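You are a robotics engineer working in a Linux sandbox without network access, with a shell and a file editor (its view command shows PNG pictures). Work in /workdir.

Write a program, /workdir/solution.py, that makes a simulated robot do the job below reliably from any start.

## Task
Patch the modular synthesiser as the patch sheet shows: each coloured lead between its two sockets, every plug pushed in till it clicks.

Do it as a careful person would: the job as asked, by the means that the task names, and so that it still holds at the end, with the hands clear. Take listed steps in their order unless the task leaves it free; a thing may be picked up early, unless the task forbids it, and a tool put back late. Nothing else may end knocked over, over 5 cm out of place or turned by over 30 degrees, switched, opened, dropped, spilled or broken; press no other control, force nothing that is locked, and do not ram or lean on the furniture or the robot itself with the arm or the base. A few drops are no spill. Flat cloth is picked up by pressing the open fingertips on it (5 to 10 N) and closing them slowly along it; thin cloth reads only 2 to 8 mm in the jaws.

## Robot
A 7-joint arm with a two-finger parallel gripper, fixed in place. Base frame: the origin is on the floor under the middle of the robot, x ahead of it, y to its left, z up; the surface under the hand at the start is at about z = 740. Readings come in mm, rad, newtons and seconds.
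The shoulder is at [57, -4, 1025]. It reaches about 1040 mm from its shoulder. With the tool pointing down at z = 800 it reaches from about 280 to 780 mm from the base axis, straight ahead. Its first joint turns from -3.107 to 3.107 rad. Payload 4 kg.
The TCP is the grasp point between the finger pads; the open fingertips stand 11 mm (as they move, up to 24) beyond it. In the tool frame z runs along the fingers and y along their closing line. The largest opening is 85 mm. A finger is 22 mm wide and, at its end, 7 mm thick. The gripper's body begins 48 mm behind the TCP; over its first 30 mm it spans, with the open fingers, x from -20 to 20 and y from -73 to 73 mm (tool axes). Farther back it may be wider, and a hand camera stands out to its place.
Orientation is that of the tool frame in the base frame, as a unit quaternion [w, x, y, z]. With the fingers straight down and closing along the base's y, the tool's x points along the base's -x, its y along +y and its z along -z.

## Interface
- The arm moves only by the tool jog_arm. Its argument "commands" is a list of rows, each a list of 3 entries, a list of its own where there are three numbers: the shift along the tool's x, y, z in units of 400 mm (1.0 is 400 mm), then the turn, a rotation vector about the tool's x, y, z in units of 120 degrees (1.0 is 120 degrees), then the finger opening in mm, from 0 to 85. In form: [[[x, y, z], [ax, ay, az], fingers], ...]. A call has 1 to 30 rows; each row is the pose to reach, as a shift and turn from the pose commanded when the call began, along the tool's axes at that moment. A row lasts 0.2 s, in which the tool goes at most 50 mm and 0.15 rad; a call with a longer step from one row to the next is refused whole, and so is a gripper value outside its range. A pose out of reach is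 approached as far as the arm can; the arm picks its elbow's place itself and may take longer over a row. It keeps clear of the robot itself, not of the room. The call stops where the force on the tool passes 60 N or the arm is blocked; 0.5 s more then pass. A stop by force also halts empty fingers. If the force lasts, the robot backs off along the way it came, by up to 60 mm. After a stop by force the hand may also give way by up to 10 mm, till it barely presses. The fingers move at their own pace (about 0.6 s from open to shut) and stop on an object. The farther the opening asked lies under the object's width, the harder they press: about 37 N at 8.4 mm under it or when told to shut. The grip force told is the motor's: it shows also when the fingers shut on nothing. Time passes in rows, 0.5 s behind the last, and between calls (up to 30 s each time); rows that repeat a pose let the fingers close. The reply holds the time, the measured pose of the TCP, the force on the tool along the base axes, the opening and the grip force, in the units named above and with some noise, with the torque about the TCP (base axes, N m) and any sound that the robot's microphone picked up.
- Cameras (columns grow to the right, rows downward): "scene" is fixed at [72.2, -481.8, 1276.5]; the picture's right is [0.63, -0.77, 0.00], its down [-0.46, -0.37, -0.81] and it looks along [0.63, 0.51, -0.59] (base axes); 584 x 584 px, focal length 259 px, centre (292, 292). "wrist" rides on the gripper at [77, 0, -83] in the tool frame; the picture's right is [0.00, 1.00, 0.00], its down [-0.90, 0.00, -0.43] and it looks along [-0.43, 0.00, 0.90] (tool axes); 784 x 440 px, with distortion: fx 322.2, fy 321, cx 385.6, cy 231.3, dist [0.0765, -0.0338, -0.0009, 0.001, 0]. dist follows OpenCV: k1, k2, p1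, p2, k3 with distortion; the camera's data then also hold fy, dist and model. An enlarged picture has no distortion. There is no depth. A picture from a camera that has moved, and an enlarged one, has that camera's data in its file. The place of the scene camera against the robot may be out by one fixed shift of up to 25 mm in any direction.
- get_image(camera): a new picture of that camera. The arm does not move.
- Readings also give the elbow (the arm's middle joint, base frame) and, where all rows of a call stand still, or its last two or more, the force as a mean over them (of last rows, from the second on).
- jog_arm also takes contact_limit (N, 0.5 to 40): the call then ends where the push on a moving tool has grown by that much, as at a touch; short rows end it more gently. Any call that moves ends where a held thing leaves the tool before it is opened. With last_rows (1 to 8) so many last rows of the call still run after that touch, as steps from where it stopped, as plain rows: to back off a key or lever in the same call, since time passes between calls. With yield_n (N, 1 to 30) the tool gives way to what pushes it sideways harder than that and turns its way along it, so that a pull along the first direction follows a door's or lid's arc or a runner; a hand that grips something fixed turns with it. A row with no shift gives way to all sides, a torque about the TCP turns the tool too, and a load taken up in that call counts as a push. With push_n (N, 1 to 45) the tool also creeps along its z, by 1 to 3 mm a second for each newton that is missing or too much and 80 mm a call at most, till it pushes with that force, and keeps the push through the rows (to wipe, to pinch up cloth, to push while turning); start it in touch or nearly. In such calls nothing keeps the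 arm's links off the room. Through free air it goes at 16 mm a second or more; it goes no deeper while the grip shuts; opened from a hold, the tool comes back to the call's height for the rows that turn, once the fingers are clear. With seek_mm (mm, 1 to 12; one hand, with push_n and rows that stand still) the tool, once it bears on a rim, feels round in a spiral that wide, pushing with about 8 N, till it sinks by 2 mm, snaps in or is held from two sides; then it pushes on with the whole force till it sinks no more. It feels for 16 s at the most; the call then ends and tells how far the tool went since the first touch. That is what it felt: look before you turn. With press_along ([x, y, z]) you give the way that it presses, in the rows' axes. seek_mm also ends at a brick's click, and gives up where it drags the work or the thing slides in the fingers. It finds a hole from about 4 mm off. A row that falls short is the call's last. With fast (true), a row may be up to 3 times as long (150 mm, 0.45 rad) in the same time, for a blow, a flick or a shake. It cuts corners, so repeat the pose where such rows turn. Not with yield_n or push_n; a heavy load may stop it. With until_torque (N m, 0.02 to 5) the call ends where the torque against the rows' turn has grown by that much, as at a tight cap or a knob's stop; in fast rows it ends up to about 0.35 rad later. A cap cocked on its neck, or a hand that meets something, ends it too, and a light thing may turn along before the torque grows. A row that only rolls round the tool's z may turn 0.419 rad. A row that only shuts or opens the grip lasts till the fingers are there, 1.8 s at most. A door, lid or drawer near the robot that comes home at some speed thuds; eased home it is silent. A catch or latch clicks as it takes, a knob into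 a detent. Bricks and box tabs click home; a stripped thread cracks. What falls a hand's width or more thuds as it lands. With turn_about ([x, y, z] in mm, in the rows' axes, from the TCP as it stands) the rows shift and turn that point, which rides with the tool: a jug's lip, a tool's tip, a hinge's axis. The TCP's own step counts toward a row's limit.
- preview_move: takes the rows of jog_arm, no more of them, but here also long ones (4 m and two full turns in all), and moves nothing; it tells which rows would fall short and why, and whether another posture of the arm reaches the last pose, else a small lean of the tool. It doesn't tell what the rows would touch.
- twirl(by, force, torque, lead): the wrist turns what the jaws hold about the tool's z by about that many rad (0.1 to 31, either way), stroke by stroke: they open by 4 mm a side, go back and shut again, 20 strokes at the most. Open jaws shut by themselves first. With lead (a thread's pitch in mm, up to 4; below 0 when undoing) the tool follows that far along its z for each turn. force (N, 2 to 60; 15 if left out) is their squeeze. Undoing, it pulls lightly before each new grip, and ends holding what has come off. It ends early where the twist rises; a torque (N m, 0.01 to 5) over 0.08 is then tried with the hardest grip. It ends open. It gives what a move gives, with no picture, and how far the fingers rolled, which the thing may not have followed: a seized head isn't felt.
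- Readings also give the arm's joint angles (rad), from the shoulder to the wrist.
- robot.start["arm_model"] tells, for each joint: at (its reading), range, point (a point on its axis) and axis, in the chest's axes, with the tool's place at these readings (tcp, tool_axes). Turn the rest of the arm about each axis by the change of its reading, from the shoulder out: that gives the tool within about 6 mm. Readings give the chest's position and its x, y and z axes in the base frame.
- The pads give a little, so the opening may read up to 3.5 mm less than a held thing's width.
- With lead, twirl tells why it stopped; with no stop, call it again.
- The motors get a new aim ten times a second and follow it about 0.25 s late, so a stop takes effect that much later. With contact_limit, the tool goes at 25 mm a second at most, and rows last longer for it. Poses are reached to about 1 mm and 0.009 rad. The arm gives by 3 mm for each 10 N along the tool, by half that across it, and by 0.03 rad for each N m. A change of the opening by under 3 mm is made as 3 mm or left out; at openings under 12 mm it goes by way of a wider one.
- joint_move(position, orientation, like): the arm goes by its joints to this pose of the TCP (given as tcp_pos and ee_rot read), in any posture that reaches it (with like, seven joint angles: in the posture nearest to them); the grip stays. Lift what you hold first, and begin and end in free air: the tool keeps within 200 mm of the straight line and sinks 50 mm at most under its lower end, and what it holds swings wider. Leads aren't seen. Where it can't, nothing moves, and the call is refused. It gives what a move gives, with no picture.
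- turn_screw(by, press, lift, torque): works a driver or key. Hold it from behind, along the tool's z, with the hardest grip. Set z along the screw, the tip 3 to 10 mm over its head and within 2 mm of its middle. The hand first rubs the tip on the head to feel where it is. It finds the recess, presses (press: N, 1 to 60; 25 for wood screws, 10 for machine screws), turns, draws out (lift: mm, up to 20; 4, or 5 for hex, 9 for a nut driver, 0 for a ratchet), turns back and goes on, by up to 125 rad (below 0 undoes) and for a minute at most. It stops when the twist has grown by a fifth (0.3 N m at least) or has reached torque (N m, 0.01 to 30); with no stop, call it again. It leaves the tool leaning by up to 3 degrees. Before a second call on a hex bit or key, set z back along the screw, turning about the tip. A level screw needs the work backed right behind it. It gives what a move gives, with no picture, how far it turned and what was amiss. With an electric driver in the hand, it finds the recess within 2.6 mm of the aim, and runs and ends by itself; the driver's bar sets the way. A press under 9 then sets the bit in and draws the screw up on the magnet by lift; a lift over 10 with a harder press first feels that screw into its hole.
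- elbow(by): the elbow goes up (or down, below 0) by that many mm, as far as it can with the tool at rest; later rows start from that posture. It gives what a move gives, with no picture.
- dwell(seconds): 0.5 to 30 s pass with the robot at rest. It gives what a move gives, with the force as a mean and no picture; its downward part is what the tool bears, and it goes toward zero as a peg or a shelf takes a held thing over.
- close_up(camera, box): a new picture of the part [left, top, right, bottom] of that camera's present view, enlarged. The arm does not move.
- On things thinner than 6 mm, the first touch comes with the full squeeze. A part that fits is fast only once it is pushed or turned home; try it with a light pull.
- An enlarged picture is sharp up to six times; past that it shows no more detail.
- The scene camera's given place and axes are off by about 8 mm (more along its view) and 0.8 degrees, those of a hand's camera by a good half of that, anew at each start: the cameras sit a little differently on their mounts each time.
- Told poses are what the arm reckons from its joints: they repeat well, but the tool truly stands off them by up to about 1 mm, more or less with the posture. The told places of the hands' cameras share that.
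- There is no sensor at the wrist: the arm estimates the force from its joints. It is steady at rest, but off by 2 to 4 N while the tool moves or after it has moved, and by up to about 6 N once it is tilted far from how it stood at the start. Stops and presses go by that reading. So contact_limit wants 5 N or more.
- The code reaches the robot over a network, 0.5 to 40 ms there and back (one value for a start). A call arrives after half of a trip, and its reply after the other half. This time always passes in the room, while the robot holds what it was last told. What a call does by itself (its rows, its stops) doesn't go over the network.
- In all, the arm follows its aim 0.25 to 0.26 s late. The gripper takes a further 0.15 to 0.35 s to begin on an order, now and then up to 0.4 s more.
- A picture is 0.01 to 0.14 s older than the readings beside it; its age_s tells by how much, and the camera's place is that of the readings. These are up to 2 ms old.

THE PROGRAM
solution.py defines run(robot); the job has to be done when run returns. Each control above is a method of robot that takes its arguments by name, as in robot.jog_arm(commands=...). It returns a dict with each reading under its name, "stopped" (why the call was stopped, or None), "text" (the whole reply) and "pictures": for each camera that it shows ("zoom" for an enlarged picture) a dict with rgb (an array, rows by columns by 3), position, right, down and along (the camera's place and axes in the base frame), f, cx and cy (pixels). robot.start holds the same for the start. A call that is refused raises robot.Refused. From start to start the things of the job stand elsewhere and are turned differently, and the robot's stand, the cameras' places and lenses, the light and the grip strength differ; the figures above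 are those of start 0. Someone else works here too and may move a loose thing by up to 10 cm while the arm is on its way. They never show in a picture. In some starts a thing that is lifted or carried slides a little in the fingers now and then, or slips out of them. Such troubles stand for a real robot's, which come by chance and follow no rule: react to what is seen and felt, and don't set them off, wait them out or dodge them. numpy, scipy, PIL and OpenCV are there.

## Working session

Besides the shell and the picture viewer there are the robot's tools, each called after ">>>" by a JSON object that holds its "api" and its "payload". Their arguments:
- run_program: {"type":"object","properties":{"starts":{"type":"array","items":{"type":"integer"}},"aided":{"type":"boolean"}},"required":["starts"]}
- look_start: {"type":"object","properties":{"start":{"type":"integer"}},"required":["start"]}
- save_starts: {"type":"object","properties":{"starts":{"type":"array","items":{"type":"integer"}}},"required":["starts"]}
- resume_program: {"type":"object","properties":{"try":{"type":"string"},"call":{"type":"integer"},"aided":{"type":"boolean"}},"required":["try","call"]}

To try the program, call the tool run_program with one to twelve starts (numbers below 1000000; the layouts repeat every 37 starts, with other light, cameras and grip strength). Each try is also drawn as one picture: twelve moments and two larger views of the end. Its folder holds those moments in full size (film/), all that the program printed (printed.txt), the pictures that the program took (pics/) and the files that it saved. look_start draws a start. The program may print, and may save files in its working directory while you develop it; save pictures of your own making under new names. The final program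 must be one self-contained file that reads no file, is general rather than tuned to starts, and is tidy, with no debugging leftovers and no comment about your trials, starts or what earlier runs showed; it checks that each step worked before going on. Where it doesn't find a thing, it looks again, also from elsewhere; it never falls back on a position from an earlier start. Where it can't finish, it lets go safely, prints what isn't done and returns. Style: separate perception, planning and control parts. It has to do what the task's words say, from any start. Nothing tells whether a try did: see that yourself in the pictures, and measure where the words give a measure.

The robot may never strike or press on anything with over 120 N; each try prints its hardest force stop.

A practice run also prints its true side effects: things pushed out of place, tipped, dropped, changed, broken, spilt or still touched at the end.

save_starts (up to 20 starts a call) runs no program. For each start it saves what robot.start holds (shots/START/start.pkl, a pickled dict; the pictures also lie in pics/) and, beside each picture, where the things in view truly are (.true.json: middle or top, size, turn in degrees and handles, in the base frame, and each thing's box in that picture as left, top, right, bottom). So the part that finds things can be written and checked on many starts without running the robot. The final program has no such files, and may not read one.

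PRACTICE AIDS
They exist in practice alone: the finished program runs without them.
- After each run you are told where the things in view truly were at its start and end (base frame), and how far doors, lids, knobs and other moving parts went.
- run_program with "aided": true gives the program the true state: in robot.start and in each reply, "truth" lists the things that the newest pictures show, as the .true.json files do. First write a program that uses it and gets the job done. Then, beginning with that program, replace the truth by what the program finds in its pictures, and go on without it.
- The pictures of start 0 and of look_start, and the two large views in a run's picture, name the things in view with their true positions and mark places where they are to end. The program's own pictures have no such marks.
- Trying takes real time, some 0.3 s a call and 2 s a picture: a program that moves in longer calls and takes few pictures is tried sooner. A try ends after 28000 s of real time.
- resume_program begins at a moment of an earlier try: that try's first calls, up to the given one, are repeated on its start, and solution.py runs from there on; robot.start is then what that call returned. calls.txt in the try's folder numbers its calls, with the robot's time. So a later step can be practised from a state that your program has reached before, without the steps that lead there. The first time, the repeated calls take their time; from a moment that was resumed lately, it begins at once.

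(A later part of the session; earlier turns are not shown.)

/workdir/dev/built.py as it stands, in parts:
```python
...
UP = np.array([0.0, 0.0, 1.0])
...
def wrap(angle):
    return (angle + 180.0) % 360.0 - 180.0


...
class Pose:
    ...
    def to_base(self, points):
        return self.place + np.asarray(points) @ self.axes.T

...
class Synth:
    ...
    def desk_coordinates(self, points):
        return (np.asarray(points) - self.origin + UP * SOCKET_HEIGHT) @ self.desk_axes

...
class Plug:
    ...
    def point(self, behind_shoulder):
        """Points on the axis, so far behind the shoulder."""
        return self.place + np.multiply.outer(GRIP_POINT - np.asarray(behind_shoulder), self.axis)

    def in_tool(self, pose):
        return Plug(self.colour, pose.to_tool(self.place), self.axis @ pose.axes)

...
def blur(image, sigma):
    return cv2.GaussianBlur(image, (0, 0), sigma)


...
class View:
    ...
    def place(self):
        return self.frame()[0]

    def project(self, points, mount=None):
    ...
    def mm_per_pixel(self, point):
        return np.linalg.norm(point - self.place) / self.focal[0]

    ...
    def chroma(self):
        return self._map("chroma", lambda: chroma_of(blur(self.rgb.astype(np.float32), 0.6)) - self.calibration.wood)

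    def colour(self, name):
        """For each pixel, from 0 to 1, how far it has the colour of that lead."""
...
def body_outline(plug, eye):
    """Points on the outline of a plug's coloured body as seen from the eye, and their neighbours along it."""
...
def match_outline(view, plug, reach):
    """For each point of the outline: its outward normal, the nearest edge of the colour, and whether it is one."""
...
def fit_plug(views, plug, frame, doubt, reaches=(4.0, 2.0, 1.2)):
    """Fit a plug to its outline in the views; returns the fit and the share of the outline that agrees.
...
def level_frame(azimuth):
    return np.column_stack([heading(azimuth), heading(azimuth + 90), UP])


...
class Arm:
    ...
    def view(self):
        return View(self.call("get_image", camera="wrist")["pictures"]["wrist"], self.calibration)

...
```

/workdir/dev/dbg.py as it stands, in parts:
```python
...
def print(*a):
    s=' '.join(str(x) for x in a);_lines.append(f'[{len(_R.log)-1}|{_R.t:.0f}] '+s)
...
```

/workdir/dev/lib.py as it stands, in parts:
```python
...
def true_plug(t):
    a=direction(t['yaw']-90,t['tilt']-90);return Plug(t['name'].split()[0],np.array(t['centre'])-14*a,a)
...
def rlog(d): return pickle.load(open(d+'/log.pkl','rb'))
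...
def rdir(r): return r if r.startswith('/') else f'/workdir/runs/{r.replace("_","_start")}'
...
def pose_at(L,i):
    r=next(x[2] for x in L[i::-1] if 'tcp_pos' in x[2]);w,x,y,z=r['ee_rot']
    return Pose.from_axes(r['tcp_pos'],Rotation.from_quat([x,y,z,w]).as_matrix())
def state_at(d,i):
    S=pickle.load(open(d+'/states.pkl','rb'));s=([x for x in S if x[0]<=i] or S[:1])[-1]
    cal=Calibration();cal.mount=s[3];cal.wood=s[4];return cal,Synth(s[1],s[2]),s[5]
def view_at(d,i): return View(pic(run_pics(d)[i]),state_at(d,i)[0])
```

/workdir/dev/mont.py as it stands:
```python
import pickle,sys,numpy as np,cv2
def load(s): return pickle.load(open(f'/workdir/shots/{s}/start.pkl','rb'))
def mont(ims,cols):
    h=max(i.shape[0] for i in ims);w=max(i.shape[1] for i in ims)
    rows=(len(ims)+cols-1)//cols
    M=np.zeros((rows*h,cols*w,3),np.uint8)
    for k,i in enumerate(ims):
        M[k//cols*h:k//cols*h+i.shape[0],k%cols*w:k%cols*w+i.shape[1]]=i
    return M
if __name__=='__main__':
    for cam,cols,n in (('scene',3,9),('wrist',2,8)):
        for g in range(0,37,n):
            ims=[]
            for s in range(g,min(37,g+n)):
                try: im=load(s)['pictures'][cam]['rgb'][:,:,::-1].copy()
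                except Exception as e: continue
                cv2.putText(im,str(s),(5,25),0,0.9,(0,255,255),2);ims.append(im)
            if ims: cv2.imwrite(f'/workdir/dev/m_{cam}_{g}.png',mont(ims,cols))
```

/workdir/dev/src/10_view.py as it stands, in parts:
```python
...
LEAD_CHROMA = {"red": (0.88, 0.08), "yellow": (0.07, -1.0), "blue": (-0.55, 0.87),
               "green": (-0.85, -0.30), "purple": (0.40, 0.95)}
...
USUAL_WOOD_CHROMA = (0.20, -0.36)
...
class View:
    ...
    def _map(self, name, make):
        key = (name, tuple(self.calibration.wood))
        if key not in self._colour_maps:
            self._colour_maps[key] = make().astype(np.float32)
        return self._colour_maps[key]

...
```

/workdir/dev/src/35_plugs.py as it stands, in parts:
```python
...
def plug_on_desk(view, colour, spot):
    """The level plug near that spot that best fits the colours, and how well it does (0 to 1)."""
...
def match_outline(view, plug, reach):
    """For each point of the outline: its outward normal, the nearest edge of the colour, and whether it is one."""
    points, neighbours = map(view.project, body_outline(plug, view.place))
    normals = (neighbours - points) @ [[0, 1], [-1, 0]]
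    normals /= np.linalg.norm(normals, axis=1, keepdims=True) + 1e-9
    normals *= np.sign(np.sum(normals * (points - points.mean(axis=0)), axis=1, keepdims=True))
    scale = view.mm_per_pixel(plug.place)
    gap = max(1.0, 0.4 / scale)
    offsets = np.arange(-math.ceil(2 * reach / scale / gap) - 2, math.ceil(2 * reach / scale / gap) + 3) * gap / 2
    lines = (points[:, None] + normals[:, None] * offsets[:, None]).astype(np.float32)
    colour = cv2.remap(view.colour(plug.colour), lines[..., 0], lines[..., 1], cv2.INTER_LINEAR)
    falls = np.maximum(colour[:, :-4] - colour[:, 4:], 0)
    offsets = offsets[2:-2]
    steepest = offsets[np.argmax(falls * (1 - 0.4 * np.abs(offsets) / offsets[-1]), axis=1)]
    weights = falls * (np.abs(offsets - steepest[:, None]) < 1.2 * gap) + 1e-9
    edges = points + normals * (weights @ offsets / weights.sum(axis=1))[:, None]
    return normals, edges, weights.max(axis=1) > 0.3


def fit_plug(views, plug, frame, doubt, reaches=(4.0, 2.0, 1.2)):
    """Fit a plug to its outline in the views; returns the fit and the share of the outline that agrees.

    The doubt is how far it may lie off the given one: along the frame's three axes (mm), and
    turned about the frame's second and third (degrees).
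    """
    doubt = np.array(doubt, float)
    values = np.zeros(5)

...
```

View /workdir/dev/o.png

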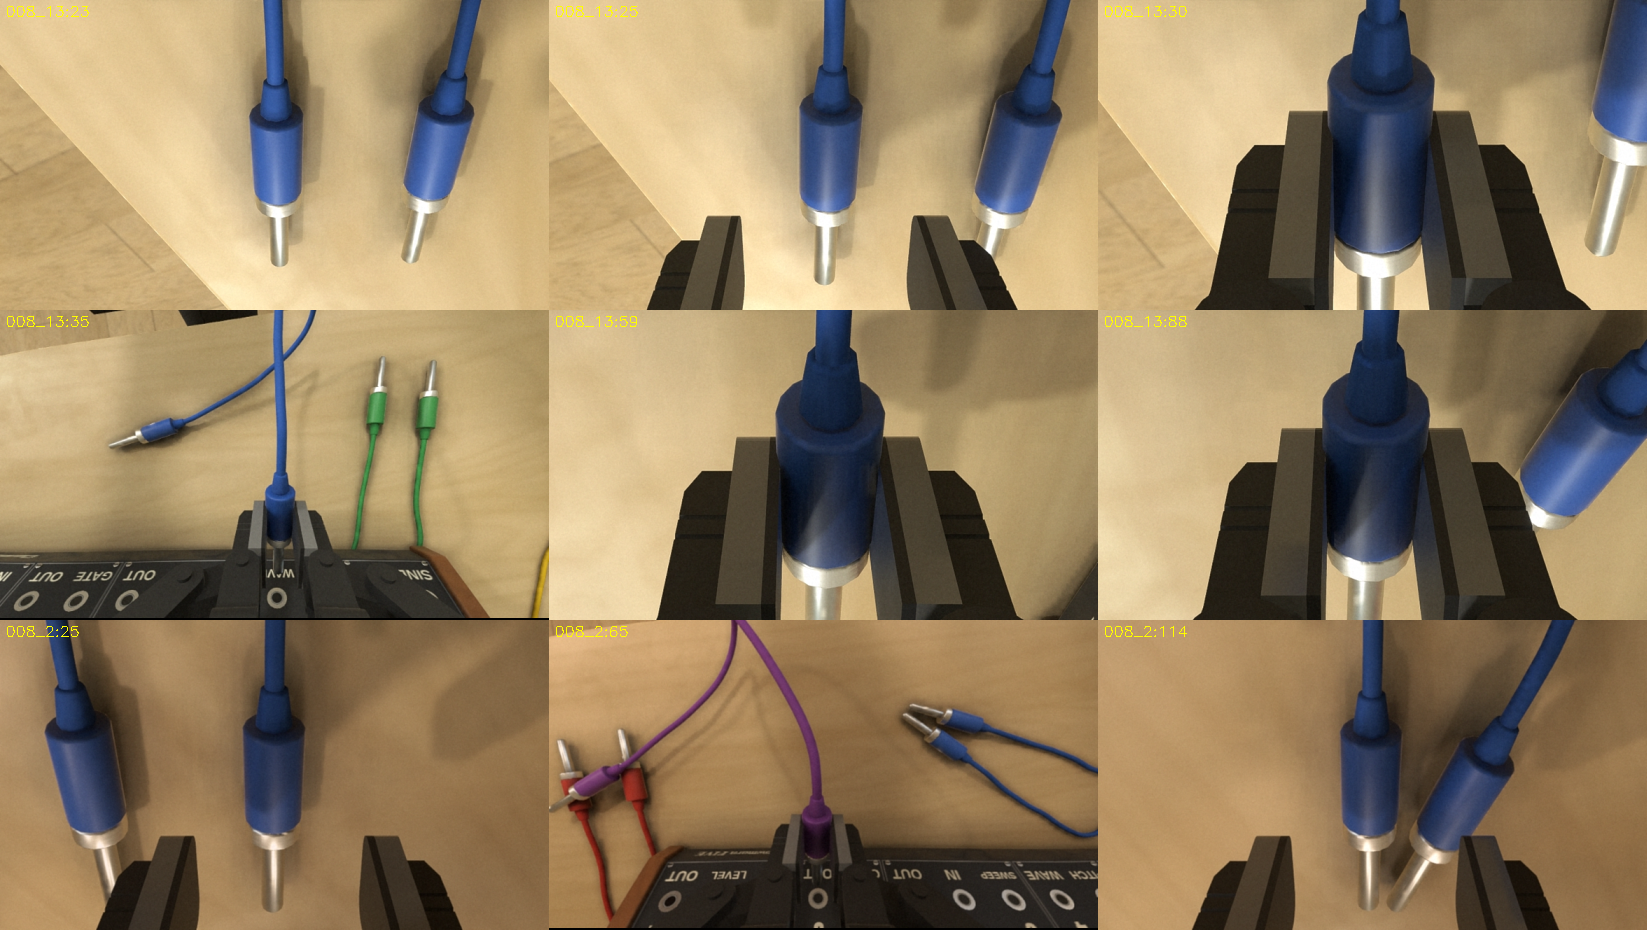

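```bash
cd /workdir/dev; cat > t.py <<'E'
from lib import *
import built
for r,c,a,b in (('008_13','blue',29,35),('008_13','blue',58,64),('008_2','purple',58,65),('008_2','red',89,95),('008_2','blue',29,35)):
    d=rdir(r);L=rlog(d);cal,sy,e=state_at(d,a);print(r,c)
    for i in range(a,b):
        if L[i][0]!='jog_arm': continue
        p=pose_at(L,i)
        print('  ',i,'tcp',sy.desk_coordinates(p.place).round(),round(wrap(p.azimuth-sy.azimuth)),round(p.tilt),round(p.lean),[(sy.desk_coordinates(true_plug(t).point(-30)).round().tolist(),round(wrap(true_plug(t).azimuth-sy.azimuth)),round(true_plug(t).pitch)) for t in L[i][2]['truth'] if t['name']==c+' synthesiser plug'])
# model dims
for r,c,calls in (('008_13','blue',(23,25)),('008_2','blue',(23,25)),('008_2','purple',(52,54)),('008_2','red',(83,85))):
    d=rdir(r);L=rlog(d);V=[view_at(d,i) for i in calls];p=pose_at(L,calls[1])
    q=min((true_plug(t) for t in L[calls[1]-1][2]['truth'] if t['name']==c+' synthesiser plug'),key=lambda q:np.linalg.norm(q.place-p.place))
    f,ag=fit_plug(V,q,level_frame(q.azimuth),(6,6,0.1,0.1,15))
    print(r,c,level_frame(q.azimuth).T@(f.place-q.place),q.place[2],q.pitch,ag)
    for v in V:
        n,e,ok=match_outline(v,f,2.5);m=-np.sum(n*(v.project(body_outline(f,v.place)[0])-e),axis=1)*v.mm_per_pixel(f.place)
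        print('   sides',m[:12].round(1),'front',m[12:20].round(1),'back',m[20:].round(1))
E
python t.py
```

```text
008_13 blue
   29 tcp [127. 159.  51.] -105 7 0 [([172.0, 171.0, 32.0], -105, 0), ([184.0, 126.0, 7.0], -105, 0)]
   31 tcp [115.  17. 449.] 0 8 -2 [([115.0, -30.0, 431.0], 0, 1), ([120.0, 94.0, 40.0], 169, -87)]
   32 tcp [200.  30. 448.] 0 9 -4 [([202.0, -17.0, 431.0], 0, 2), ([184.0, 109.0, 39.0], 166, -87)]
   33 tcp [-91.  56. 174.] 0 -25 0 [([-91.0, 27.0, 133.0], 1, -32), ([-4.0, 117.0, 2.0], 78, -9)]
   34 tcp [-90.  57. 121.] 0 -26 0 [([-91.0, 28.0, 80.0], 1, -33), ([62.0, 108.0, 7.0], -56, -1)]
008_13 blue
   58 tcp [126.  90.  52.] -83 16 0 [([173.0, 165.0, 4.0], -93, -4), ([175.0, 84.0, 33.0], -82, 0)]
   60 tcp [ 99.  67. 448.] 0 3 -1 [([92.0, 147.0, 51.0], -177, -80), ([100.0, 24.0, 419.0], 0, -13)]
   61 tcp [200.  31. 448.] 0 9 -4 [([215.0, 113.0, 46.0], -179, -81), ([201.0, -16.0, 423.0], 0, -7)]
   62 tcp [-91.  57. 174.] 0 -23 0 [([125.0, 153.0, 3.0], -138, -7), ([-91.0, 31.0, 128.0], 0, -39)]
   63 tcp [-91.  57. 125.] 0 -23 0 [([131.0, 107.0, 8.0], -60, 0), ([-90.0, 31.0, 80.0], 0, -39)]
008_2 purple
   58 tcp [431.   0.  52.] -137 12 0 [([467.0, 39.0, 33.0], -137, 1), ([502.0, 7.0, 8.0], -137, 0)]
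   60 tcp [391.  48. 287.] 131 6 12 [([356.0, 85.0, 263.0], 131, -6), ([524.0, -20.0, 0.0], -92, -43)]
   61 tcp [434. -99. 450.] 0 29 -13 [([437.0, -155.0, 447.0], -1, 17), ([446.0, -40.0, 33.0], 164, -87)]
   62 tcp [411. -45. 448.] 0 29 -13 [([414.0, -101.0, 446.0], -1, 17), ([427.0, 22.0, 31.0], 166, -88)]
   63 tcp [ 90.  59. 174.] 0 -19 0 [([89.0, 24.0, 131.0], 1, -31), ([283.0, 75.0, 10.0], 117, -13)]
   64 tcp [ 91.  59. 119.] 0 -19 0 [([90.0, 24.0, 76.0], 1, -31), ([256.0, 97.0, 18.0], 120, 0)]
008_2 red
   89 tcp [305.  64.  53.] -170 22 0 [([262.0, 132.0, 8.0], -173, 0), ([315.0, 121.0, 34.0], -170, 0)]
   91 tcp [252. -35. 448.] 0 31 -6 [([269.0, -14.0, 40.0], -119, -83), ([255.0, -94.0, 437.0], -1, 9)]
   92 tcp [122.   6. 449.] 0 26 0 [([133.0, 42.0, 43.0], -118, -85), ([122.0, -53.0, 433.0], -1, 4)]
   93 tcp [-198.   64.  174.] 0 -11 0 [([46.0, 79.0, 2.0], -71, -10), ([-197.0, 26.0, 125.0], -2, -33)]
   94 tcp [-197.   63.  124.] 0 -11 0 [([44.0, 76.0, 2.0], -67, -11), ([-196.0, 27.0, 75.0], -2, -33)]
008_2 blue
   29 tcp [-20. 125.  51.] -117 8 0 [([-3.0, 188.0, 7.0], -118, 0), ([20.0, 146.0, 33.0], -118, 0)]
   31 tcp [-66.  63. 449.] 0 23 9 [([-59.0, 136.0, 31.0], -170, -87), ([-68.0, 15.0, 443.0], -1, 15)]
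   32 tcp [200.   6. 447.] 0 27 -3 [([202.0, 67.0, 23.0], -179, -87), ([201.0, -42.0, 444.0], -1, 18)]
   33 tcp [-89.  55. 173.] 0 -21 0 [([140.0, 102.0, 3.0], -82, -8), ([-89.0, 24.0, 135.0], 0, -29)]
   34 tcp [-89.  56. 118.] 0 -21 0 [([135.0, 91.0, 8.0], -63, 0), ([-89.0, 26.0, 81.0], 0, -29)]
008_13 blue [ 0.97 -0.84 -0.01] 747.0 0.0 0.6428571428571429
   sides [-0.6  0.  -0.5  0.1 -0.4  0.1 -0.4  0.1 -0.3  0.1 -0.2  0.1] front [-0.2 -0.1 -0.1 -0.1 -0.2 -0.1 -0.  -0. ] back [-0.1 -2.3 -1.6 -0.8 -2.4 -2.4 -2.2 -1.2]
   sides [-0.  -0.8 -0.  -0.8 -0.  -0.8  0.2 -0.8  0.  -0.6  0.2 -0.6] front [ 0.1  0.  -0.1 -0.2 -0.3 -0.3 -0.3 -0.5] back [-0.6 -0.5 -2.1 -2.  -2.4 -1.7 -1.4 -0.4]
008_2 blue [ 1.58  0.97 -0.01] 747.0 0.0 0.7142857142857143
   sides [-0.2 -0.2 -0.2 -0.2 -0.  -0.1 -0.1 -0.  -0.2  0.  -0.   0. ] front [-0.  -0.   0.  -0.  -0.2 -0.  -0.2 -0.1] back [-0.5 -2.2 -2.  -1.  -2.5 -2.4 -2.2 -1.2]
   sides [-0.2 -0.1 -0.4 -0.2 -0.4 -0.2 -0.2 -0.1 -0.2 -0.2 -0.2 -0.1] front [-0.2 -0.1 -0.2 -0.1 -0.2 -0.  -0.  -0.2] back [-1.3 -1.3 -2.1 -1.  -2.6 -2.5 -2.2 -1.2]
008_2 purple [ 1.73  0.65 -0.01] 747.0 0.0 0.9821428571428571
   sides [0.1 0.  0.2 0.1 0.2 0.2 0.3 0.2 0.3 0.2 0.3 0.2] front [-0.2 -0.4 -0.4 -0.4 -0.4 -0.4 -0.4 -0.3] back [-0.3 -0.3 -0.2 -0.2 -0.1 -0.4 -0.1 -0.4]
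   sides [0.  0.1 0.1 0.2 0.1 0.2 0.1 0.2 0.1 0.1 0.2 0.1] front [-0.  -0.2 -0.2 -0.2 -0.2 -0.2 -0.2 -0.2] back [-0.2 -0.2 -0.1 -0.3 -0.2 -0.3 -0.4 -0.8]
008_2 red [0.99 0.18 0.  ] 747.0 0.0 1.0
   sides [0.4 0.  0.4 0.2 0.4 0.  0.4 0.2 0.6 0.1 0.6 0.2] front [ 0.  -0.1 -0.1 -0.2 -0.2 -0.2 -0.3 -0.2] back [-0.2 -0.2 -0.2 -0.2  0.2  0.2  0.  -0. ]
   sides [-0.   0.2  0.   0.4  0.2  0.4  0.2  0.5  0.2  0.4  0.2  0.5] front [-0.  -0.   0.   0.   0.   0.1  0.1  0.1] back [ 0.2  0.  -0.2 -0.2 -0.2 -0.2 -0.2 -0.2]
```

```bash
cd /workdir/dev; cat > t.py <<'E'
from lib import *
ims=[]
for r,c,i in (('008_13','blue',25),('008_13','blue',30),('008_13','blue',59),('008_2','blue',30),('008_2','purple',59),('008_2','red',90)):
    v=view_at(rdir(r),i);sl=np.s_[20:420,280:520]
    a=v.rgb[sl][:,:,::-1];m=np.repeat((v.colour(c)[sl]*255).astype(np.uint8)[...,None],3,2)
    ims.append(np.vstack([a,m]))
    if i in(30,59):
        for x,y in ((345,110),(345,200),(400,250),(365,330),(318,250),(300,250),(322,400),(470,400),(250,100)): print(r,i,(x,y),cv2.blur(v.rgb,(3,3))[y,x],v.chroma[y,x],end=' | ')
        print()
cv2.imwrite('o.png',mont(ims,6))
E
python t.py | cut -c1-600
```

```text
008_13 30 (345, 110) [46 51 66] [-0.23  0.56] | 008_13 30 (345, 200) [15 27 49] [-0.53  0.84] | 008_13 30 (400, 250) [ 98 105 120] [-0.2   0.46] | 008_13 30 (365, 330) [40 51 80] [-0.35  0.74] | 008_13 30 (318, 250) [34 28 21] [-0.    0.13] | 008_13 30 (300, 250) [84 75 57] [-0.04  0.1 ] | 008_13 30 (322, 400) [36 34 30] [-0.06  0.27] | 008_13 30 (470, 400) [78 72 58] [-0.08  0.15] | 008_13 30 (250, 100) [229 203 158] [-0.02  0.1 ] | 
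008_13 59 (345, 110) [73 67 71] [-0.05  0.41] | 008_13 59 (345, 200) [30 43 66] [-0.42  0.72] | 008_13 59 (400, 250) [44 50 69] [-0.24  0.61] | 008_13 59 (365, 330) [56 59 64] [-0.2   0.41] | 008_13 59 (318, 250) [35 31 25] [-0.    0.18] | 008_13 59 (300, 250) [80 70 54] [-0.02  0.1 ] | 008_13 59 (322, 400) [38 33 24] [-0.01  0.08] | 008_13 59 (470, 400) [76 73 63] [-0.1  0.2] | 008_13 59 (250, 100) [205 180 133] [-0.02  0.04] | 
008_2 30 (345, 110) [33 34 43] [-0.25  0.6 ] | 008_2 30 (345, 200) [26 41 74] [-0.57  0.92] | 008_2 30 (400, 250) [72 68 76] [-0.18  0.5 ] | 008_2 30 (365, 330) [22 25 39] [-0.34  0.74] | 008_2 30 (318, 250) [28 23 18] [-0.07  0.23] | 008_2 30 (300, 250) [63 53 41] [-0.07  0.2 ] | 008_2 30 (322, 400) [64 53 41] [-0.07  0.18] | 008_2 30 (470, 400) [63 53 42] [-0.08  0.2 ] | 008_2 30 (250, 100) [170 136  93] [-0.03  0.06] | 
008_2 59 (345, 110) [57 30 41] [0.29 0.64] | 008_2 59 (345, 200) [43 19 40] [0.43 0.99] | 008_2 59 (400, 250) [98 79 77] [-0.04  0.37] | 008_2 59 (365, 330) [75 43 66] [0.25 0.76] | 008_2 59 (318, 250) [48 30 36] [0.16 0.55] | 008_2 59 (300, 250) [31 22 12] [-0.01 -0.01] | 008_2 59 (322, 400) [83 63 42] [0.04 0.03] | 008_2 59 (470, 400) [65 53 40] [-0.04  0.17] | 008_2 59 (250, 100) [171 135  91] [-0.01  0.03] | 
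```

View /workdir/dev/o.png

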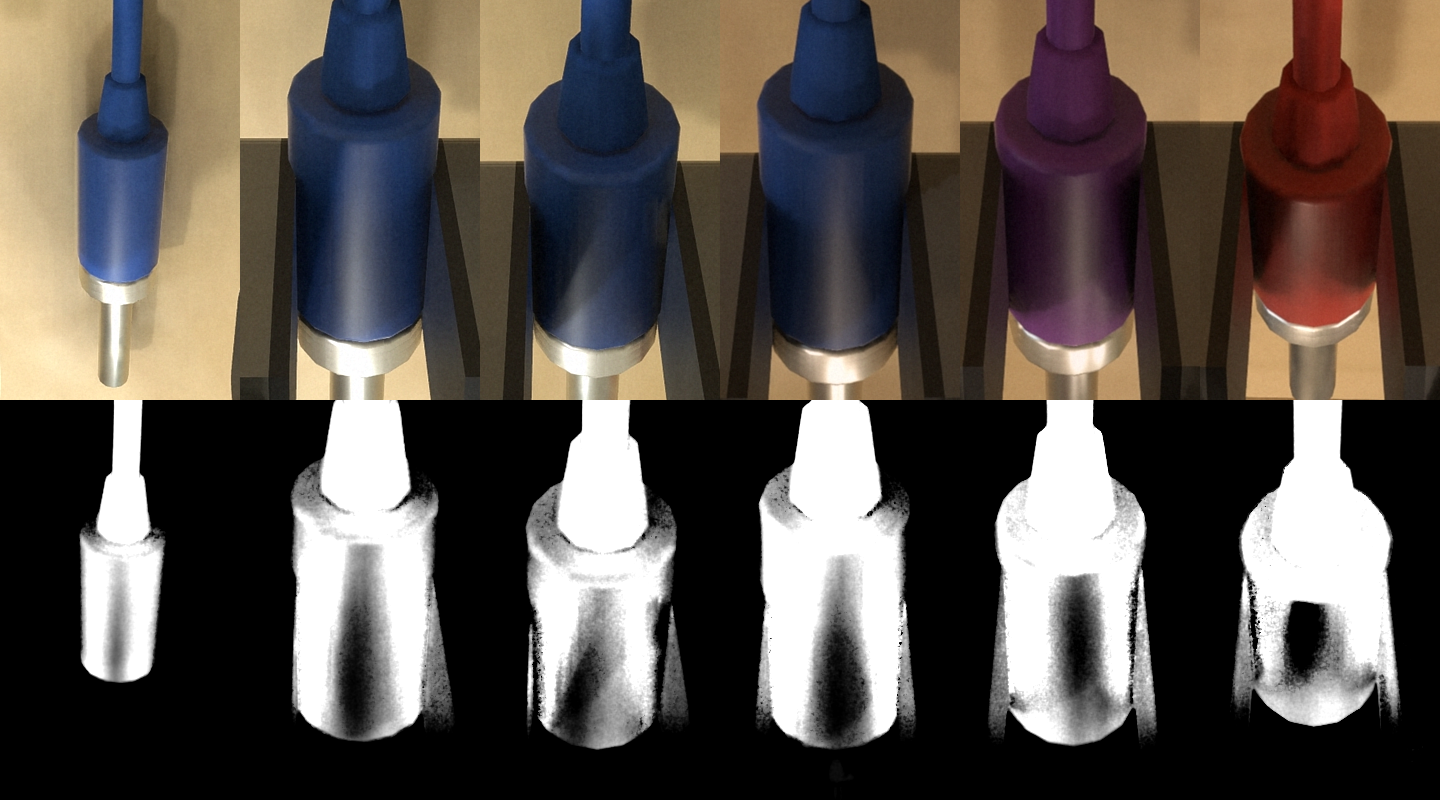

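```bash
cd /workdir/dev; python - <<'E'
s=open('src/10_view.py').read()
s=s.rstrip('\n')+'''

    def shade(self, name):
        """For each pixel, how dark it is in the channel in which that lead is darkest."""
        channel = np.argmin((LEAD_CHROMA[name][0] + USUAL_WOOD_CHROMA[0], 0, LEAD_CHROMA[name][1]))
        return self._map(("shade", channel), lambda: -np.log(blur(self.rgb[..., channel].astype(np.float32), 0.6) + 25))
'''
open('src/10_view.py','w').write(s)
s=open('src/35_plugs.py').read()
a=s.index('    offsets = np.arange(-math.ceil'); b=s.index('def fit_plug')
s=s[:a]+'''    count = math.ceil(2 * reach / scale / gap) + 4
    offsets = np.arange(-count, count + 1) * gap / 2
    lines = (points[:, None] + normals[:, None] * offsets[:, None]).astype(np.float32)
    colour, shade = (cv2.remap(image, lines[..., 0], lines[..., 1], cv2.INTER_LINEAR, borderMode=cv2.BORDER_REPLICATE)
                     for image in (view.colour(plug.colour), view.shade(plug.colour)))
    inner, outer = np.maximum(colour[:, :-8], colour[:, 2:-6]), colour[:, 8:]
    falls = np.maximum(colour[:, 2:-6] - colour[:, 6:-2] + 1.2 * (shade[:, 2:-6] - shade[:, 6:-2]), 0)
    falls *= np.clip(inner / 0.15, 0, 1) * np.clip((0.8 - outer) / 0.5, 0, 1)
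    offsets = offsets[4:-4]
    steepest = offsets[np.argmax(falls * (1 - 0.4 * np.abs(offsets) / offsets[-1]), axis=1)]
    weights = falls * (np.abs(offsets - steepest[:, None]) < 1.2 * gap) + 1e-9
    edges = points + normals * (weights @ offsets / weights.sum(axis=1))[:, None]
    return normals, edges, weights.max(axis=1) > 0.35


'''+s[b:]
open('src/35_plugs.py','w').write(s)
E
cat > ev.py <<'E'
from lib import *
# evaluate close fits against truth:  ev.py runs...
import re
for r in sys.argv[1:]:
    d=rdir(r);L=rlog(d);prev=None
    for line in open(d+'/trace.txt'):
        m=re.match(r'\[(\d+)\|\d+\] (.*)',line)
        if not m: continue
        i,x=int(m[1]),m[2]
        if x.startswith('make'): c=x.split()[1].split('@')[0];V=[]
        if not x.strip().startswith(('plug ','sight_grip')): continue
        v=view_at(d,i);p=pose_at(L,i);T=next(l[2]['truth'] for l in L[i::-1] if 'truth' in l[2])
        q=min((true_plug(t) for t in T if t['name']==c+' synthesiser plug'),key=lambda q:np.linalg.norm(q.place-p.to_base((0,0,30))))
        if 'plug ' in x:
            V.append(v);f,sc=plug_on_desk(v,c,q.place+[2,-2,0]);f,ag=fit_plug(V,f,level_frame(f.azimuth),(6,6,4,8,15))
            print(r,i,c,'loose',(level_frame(q.azimuth).T@(f.place-q.place)).round(1),f'daz {wrap(f.azimuth-q.azimuth):.1f} dp {f.pitch-q.pitch:.1f} ag {ag:.2f} sc {sc:.2f}')
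        else:
            g=q.in_tool(p);f,ag=fit_plug([v],q,p.axes,(6,1.5,4,10,1));f=f.in_tool(p);th=lambda g:math.degrees(math.atan2(g.axis[2],-g.axis[0]))
            print(r,i,c,'held ',(f.place-g.place).round(1),f'th {th(g):.1f} dth {th(f)-th(g):.1f} ag {ag:.2f} tip',(f.point(-30)-g.point(-30)).round(1))
E
python ev.py 008_13 008_2
```

```text
008_13 23 blue loose [ 6.  -1.1 -0.8] daz -0.3 dp 0.1 ag 0.54 sc 0.95
008_13 25 blue loose [ 1.  -0.9  0.9] daz 0.6 dp -5.7 ag 0.84 sc 0.92
008_13 30 blue held  [-0.6 -1.1 -1.1] th 7.3 dth -0.3 ag 0.93 tip [-0.7 -0.9 -1.4]
008_13 52 blue loose [ 3.4 -0.8 -2.7] daz 0.8 dp -3.8 ag 0.89 sc 1.00
008_13 54 blue loose [ 2.8 -0.8 -1.9] daz 0.5 dp -2.1 ag 0.86 sc 0.97
008_13 59 blue held  [-0.3 -0.1 -0.8] th 16.4 dth 0.4 ag 0.82 tip [-0.2 -0.7 -0.4]
008_13 81 blue loose [ 5.2 -1.2 -2.4] daz 0.9 dp -1.6 ag 0.61 sc 0.99
008_13 83 blue loose [ 2.5 -1.  -1.6] daz 1.1 dp -0.3 ag 0.96 sc 0.95
008_13 88 blue held  [-0.4 -0.4 -0.5] th 15.3 dth 0.2 ag 0.89 tip [-0.3 -0.4 -0.3]
008_13 110 blue loose [ 1.9 -1.  -2.1] daz -1.3 dp 1.5 ag 0.96 sc 0.96
008_13 112 blue loose [ 0.5 -0.7 -0.1] daz -1.2 dp -0.9 ag 0.95 sc 0.96
008_13 117 blue held  [-0.7  0.  -0.5] th 16.1 dth 0.4 ag 0.82 tip [-0.6 -0.9 -0.2]
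008_2 23 blue loose [ 4.4  0.9 -1.2] daz 0.2 dp -8.8 ag 0.79 sc 0.99
008_2 25 blue loose [ 3.4  0.9 -1. ] daz 0.2 dp -5.7 ag 0.79 sc 0.99
008_2 30 blue held  [ 0.1  0.7 -1.6] th 8.1 dth 1.3 ag 0.93 tip [ 0.2  0.8 -0.5]
008_2 52 purple loose [0.4 0.8 1.6] daz -0.3 dp -4.3 ag 0.96 sc 1.00
008_2 54 purple loose [0.4 0.7 1.7] daz -0.3 dp -3.5 ag 0.98 sc 0.99
008_2 59 purple held  [ 0.8  0.5 -3.1] th 11.2 dth 3.9 ag 0.89 tip [1.6 0.7 0.2]
008_2 83 red loose [-0.9  0.3  2.2] daz -0.3 dp -3.1 ag 1.00 sc 0.99
008_2 85 red loose [-0.8  0.2  2. ] daz -0.3 dp -2.9 ag 1.00 sc 0.99
008_2 90 red held  [ 1.6  0.3 -3. ] th 22.5 dth 3.1 ag 0.71 tip [ 2.7  0.6 -0.5]
008_2 112 blue loose [1.9 1.6 0.3] daz 0.8 dp -4.4 ag 0.89 sc 0.98
008_2 114 blue loose [1.6 1.6 0.7] daz 0.8 dp -5.3 ag 0.88 sc 0.99
```

```bash
cd /workdir/dev; sed -i 's|falls \*= np.clip(inner / 0.15, 0, 1) \* np.clip((0.8 - outer) / 0.5, 0, 1)|falls *= np.clip(0.35 + inner / 0.2, 0, 1) * np.clip((0.8 - outer) / 0.5, 0, 1)|' src/35_plugs.py; cat > t.py <<'E'
from lib import *
for r,c,calls in (('008_13','blue',(23,25)),('008_13','blue',(81,83)),('008_2','blue',(23,25)),('008_2','purple',(52,54)),('008_2','red',(83,85))):
    d=rdir(r);L=rlog(d);V=[view_at(d,i) for i in calls];p=pose_at(L,calls[1])
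    q=min((true_plug(t) for t in L[calls[1]-1][2]['truth'] if t['name']==c+' synthesiser plug'),key=lambda q:np.linalg.norm(q.place-p.place))
    q=replace(q,place=q.place*(1,1,0)+UP*747.3)
    f,ag=fit_plug(V,q,level_frame(q.azimuth),(6,6,0.1,0.1,15))
    print(r,c,level_frame(q.azimuth).T@(f.place-q.place),q.place[2],q.pitch,ag)
    for v in V:
        n,e,ok=match_outline(v,f,2.5);m=-np.sum(n*(v.project(body_outline(f,v.place)[0])-e),axis=1)*v.mm_per_pixel(f.place)
        print('   sides',m[:12:2].mean().round(2),m[1:12:2].mean().round(2),'front',m[12:20].round(1),'back',m[20:].round(1))
E
python t.py
```

```text
008_13 blue [ 0.81 -0.82 -0.01] 747.3 0.0 0.875
   sides -0.23 0.21 front [-0.2 -0.1 -0.2  0.2  0.  -0.1 -0.2 -0. ] back [ 0.   0.  -1.6  0.  -2.4 -2.4 -2.2 -1.2]
   sides 0.08 -0.37 front [ 0.2 -0.  -0.  -0.  -0.2 -0.3 -0.4 -0.4] back [-0.3 -0.2 -0.  -2.   0.4 -2.  -1.4 -0.6]
008_13 blue [ 2.3  -1.03  0.  ] 747.3 -3.0000000000000004 0.9821428571428571
   sides -0.16 0.14 front [ 0.   0.2 -0.  -0.   0.   0.  -0.1 -0. ] back [ 0.  -0.   0.  -0.   0.2 -0.  -0.  -0. ]
   sides -0.08 -0.09 front [ 0.4  0.2  0.1  0.  -0.  -0.  -0.2 -0.2] back [ 0.  -0.   0.1 -0.1  0.4  0.3  0.2 -0.8]
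008_2 blue [ 1.52  1.01 -0.01] 747.3 0.0 0.8571428571428571
   sides 0.0 -0.01 front [-0.1 -0.2  0.   0.  -0.1 -0.2 -0.3 -0.2] back [-0.2 -0.2 -0.2 -0.2 -2.5 -2.4 -2.2 -1.2]
   sides -0.09 -0.02 front [-0.2 -0.2 -0.3 -0.  -0.2 -0.2 -0.2 -0.1] back [-0.1  0.1 -0.2 -0.   0.2  0.2 -2.2 -1.2]
008_2 purple [ 1.33  0.68 -0.  ] 747.3 0.0 1.0
   sides 0.23 0.17 front [-0.1 -0.2 -0.2  0.  -0.2 -0.2 -0.4 -0.2] back [-0.2 -0.  -0.2 -0.2  0.  -0.  -0.  -0.2]
   sides 0.11 0.21 front [-0.  -0.2  0.   0.2 -0.  -0.  -0.2 -0.1] back [-0.  -0.2 -0.1 -0.1 -0.  -0.  -0.2 -0.2]
008_2 red [0.72 0.15 0.01] 747.3 0.0 1.0
   sides 0.41 0.06 front [ 0.  -0.1 -0.  -0.  -0.  -0.2 -0.2 -0.2] back [-0.2 -0.2 -0.1 -0.   0.2  0.2  0.   0.2]
   sides 0.05 0.4 front [-0.1 -0.1  0.   0.   0.2  0.1  0.1  0.1] back [ 0.2  0.1 -0.  -0.  -0.2 -0.1 -0.2 -0.2]
```

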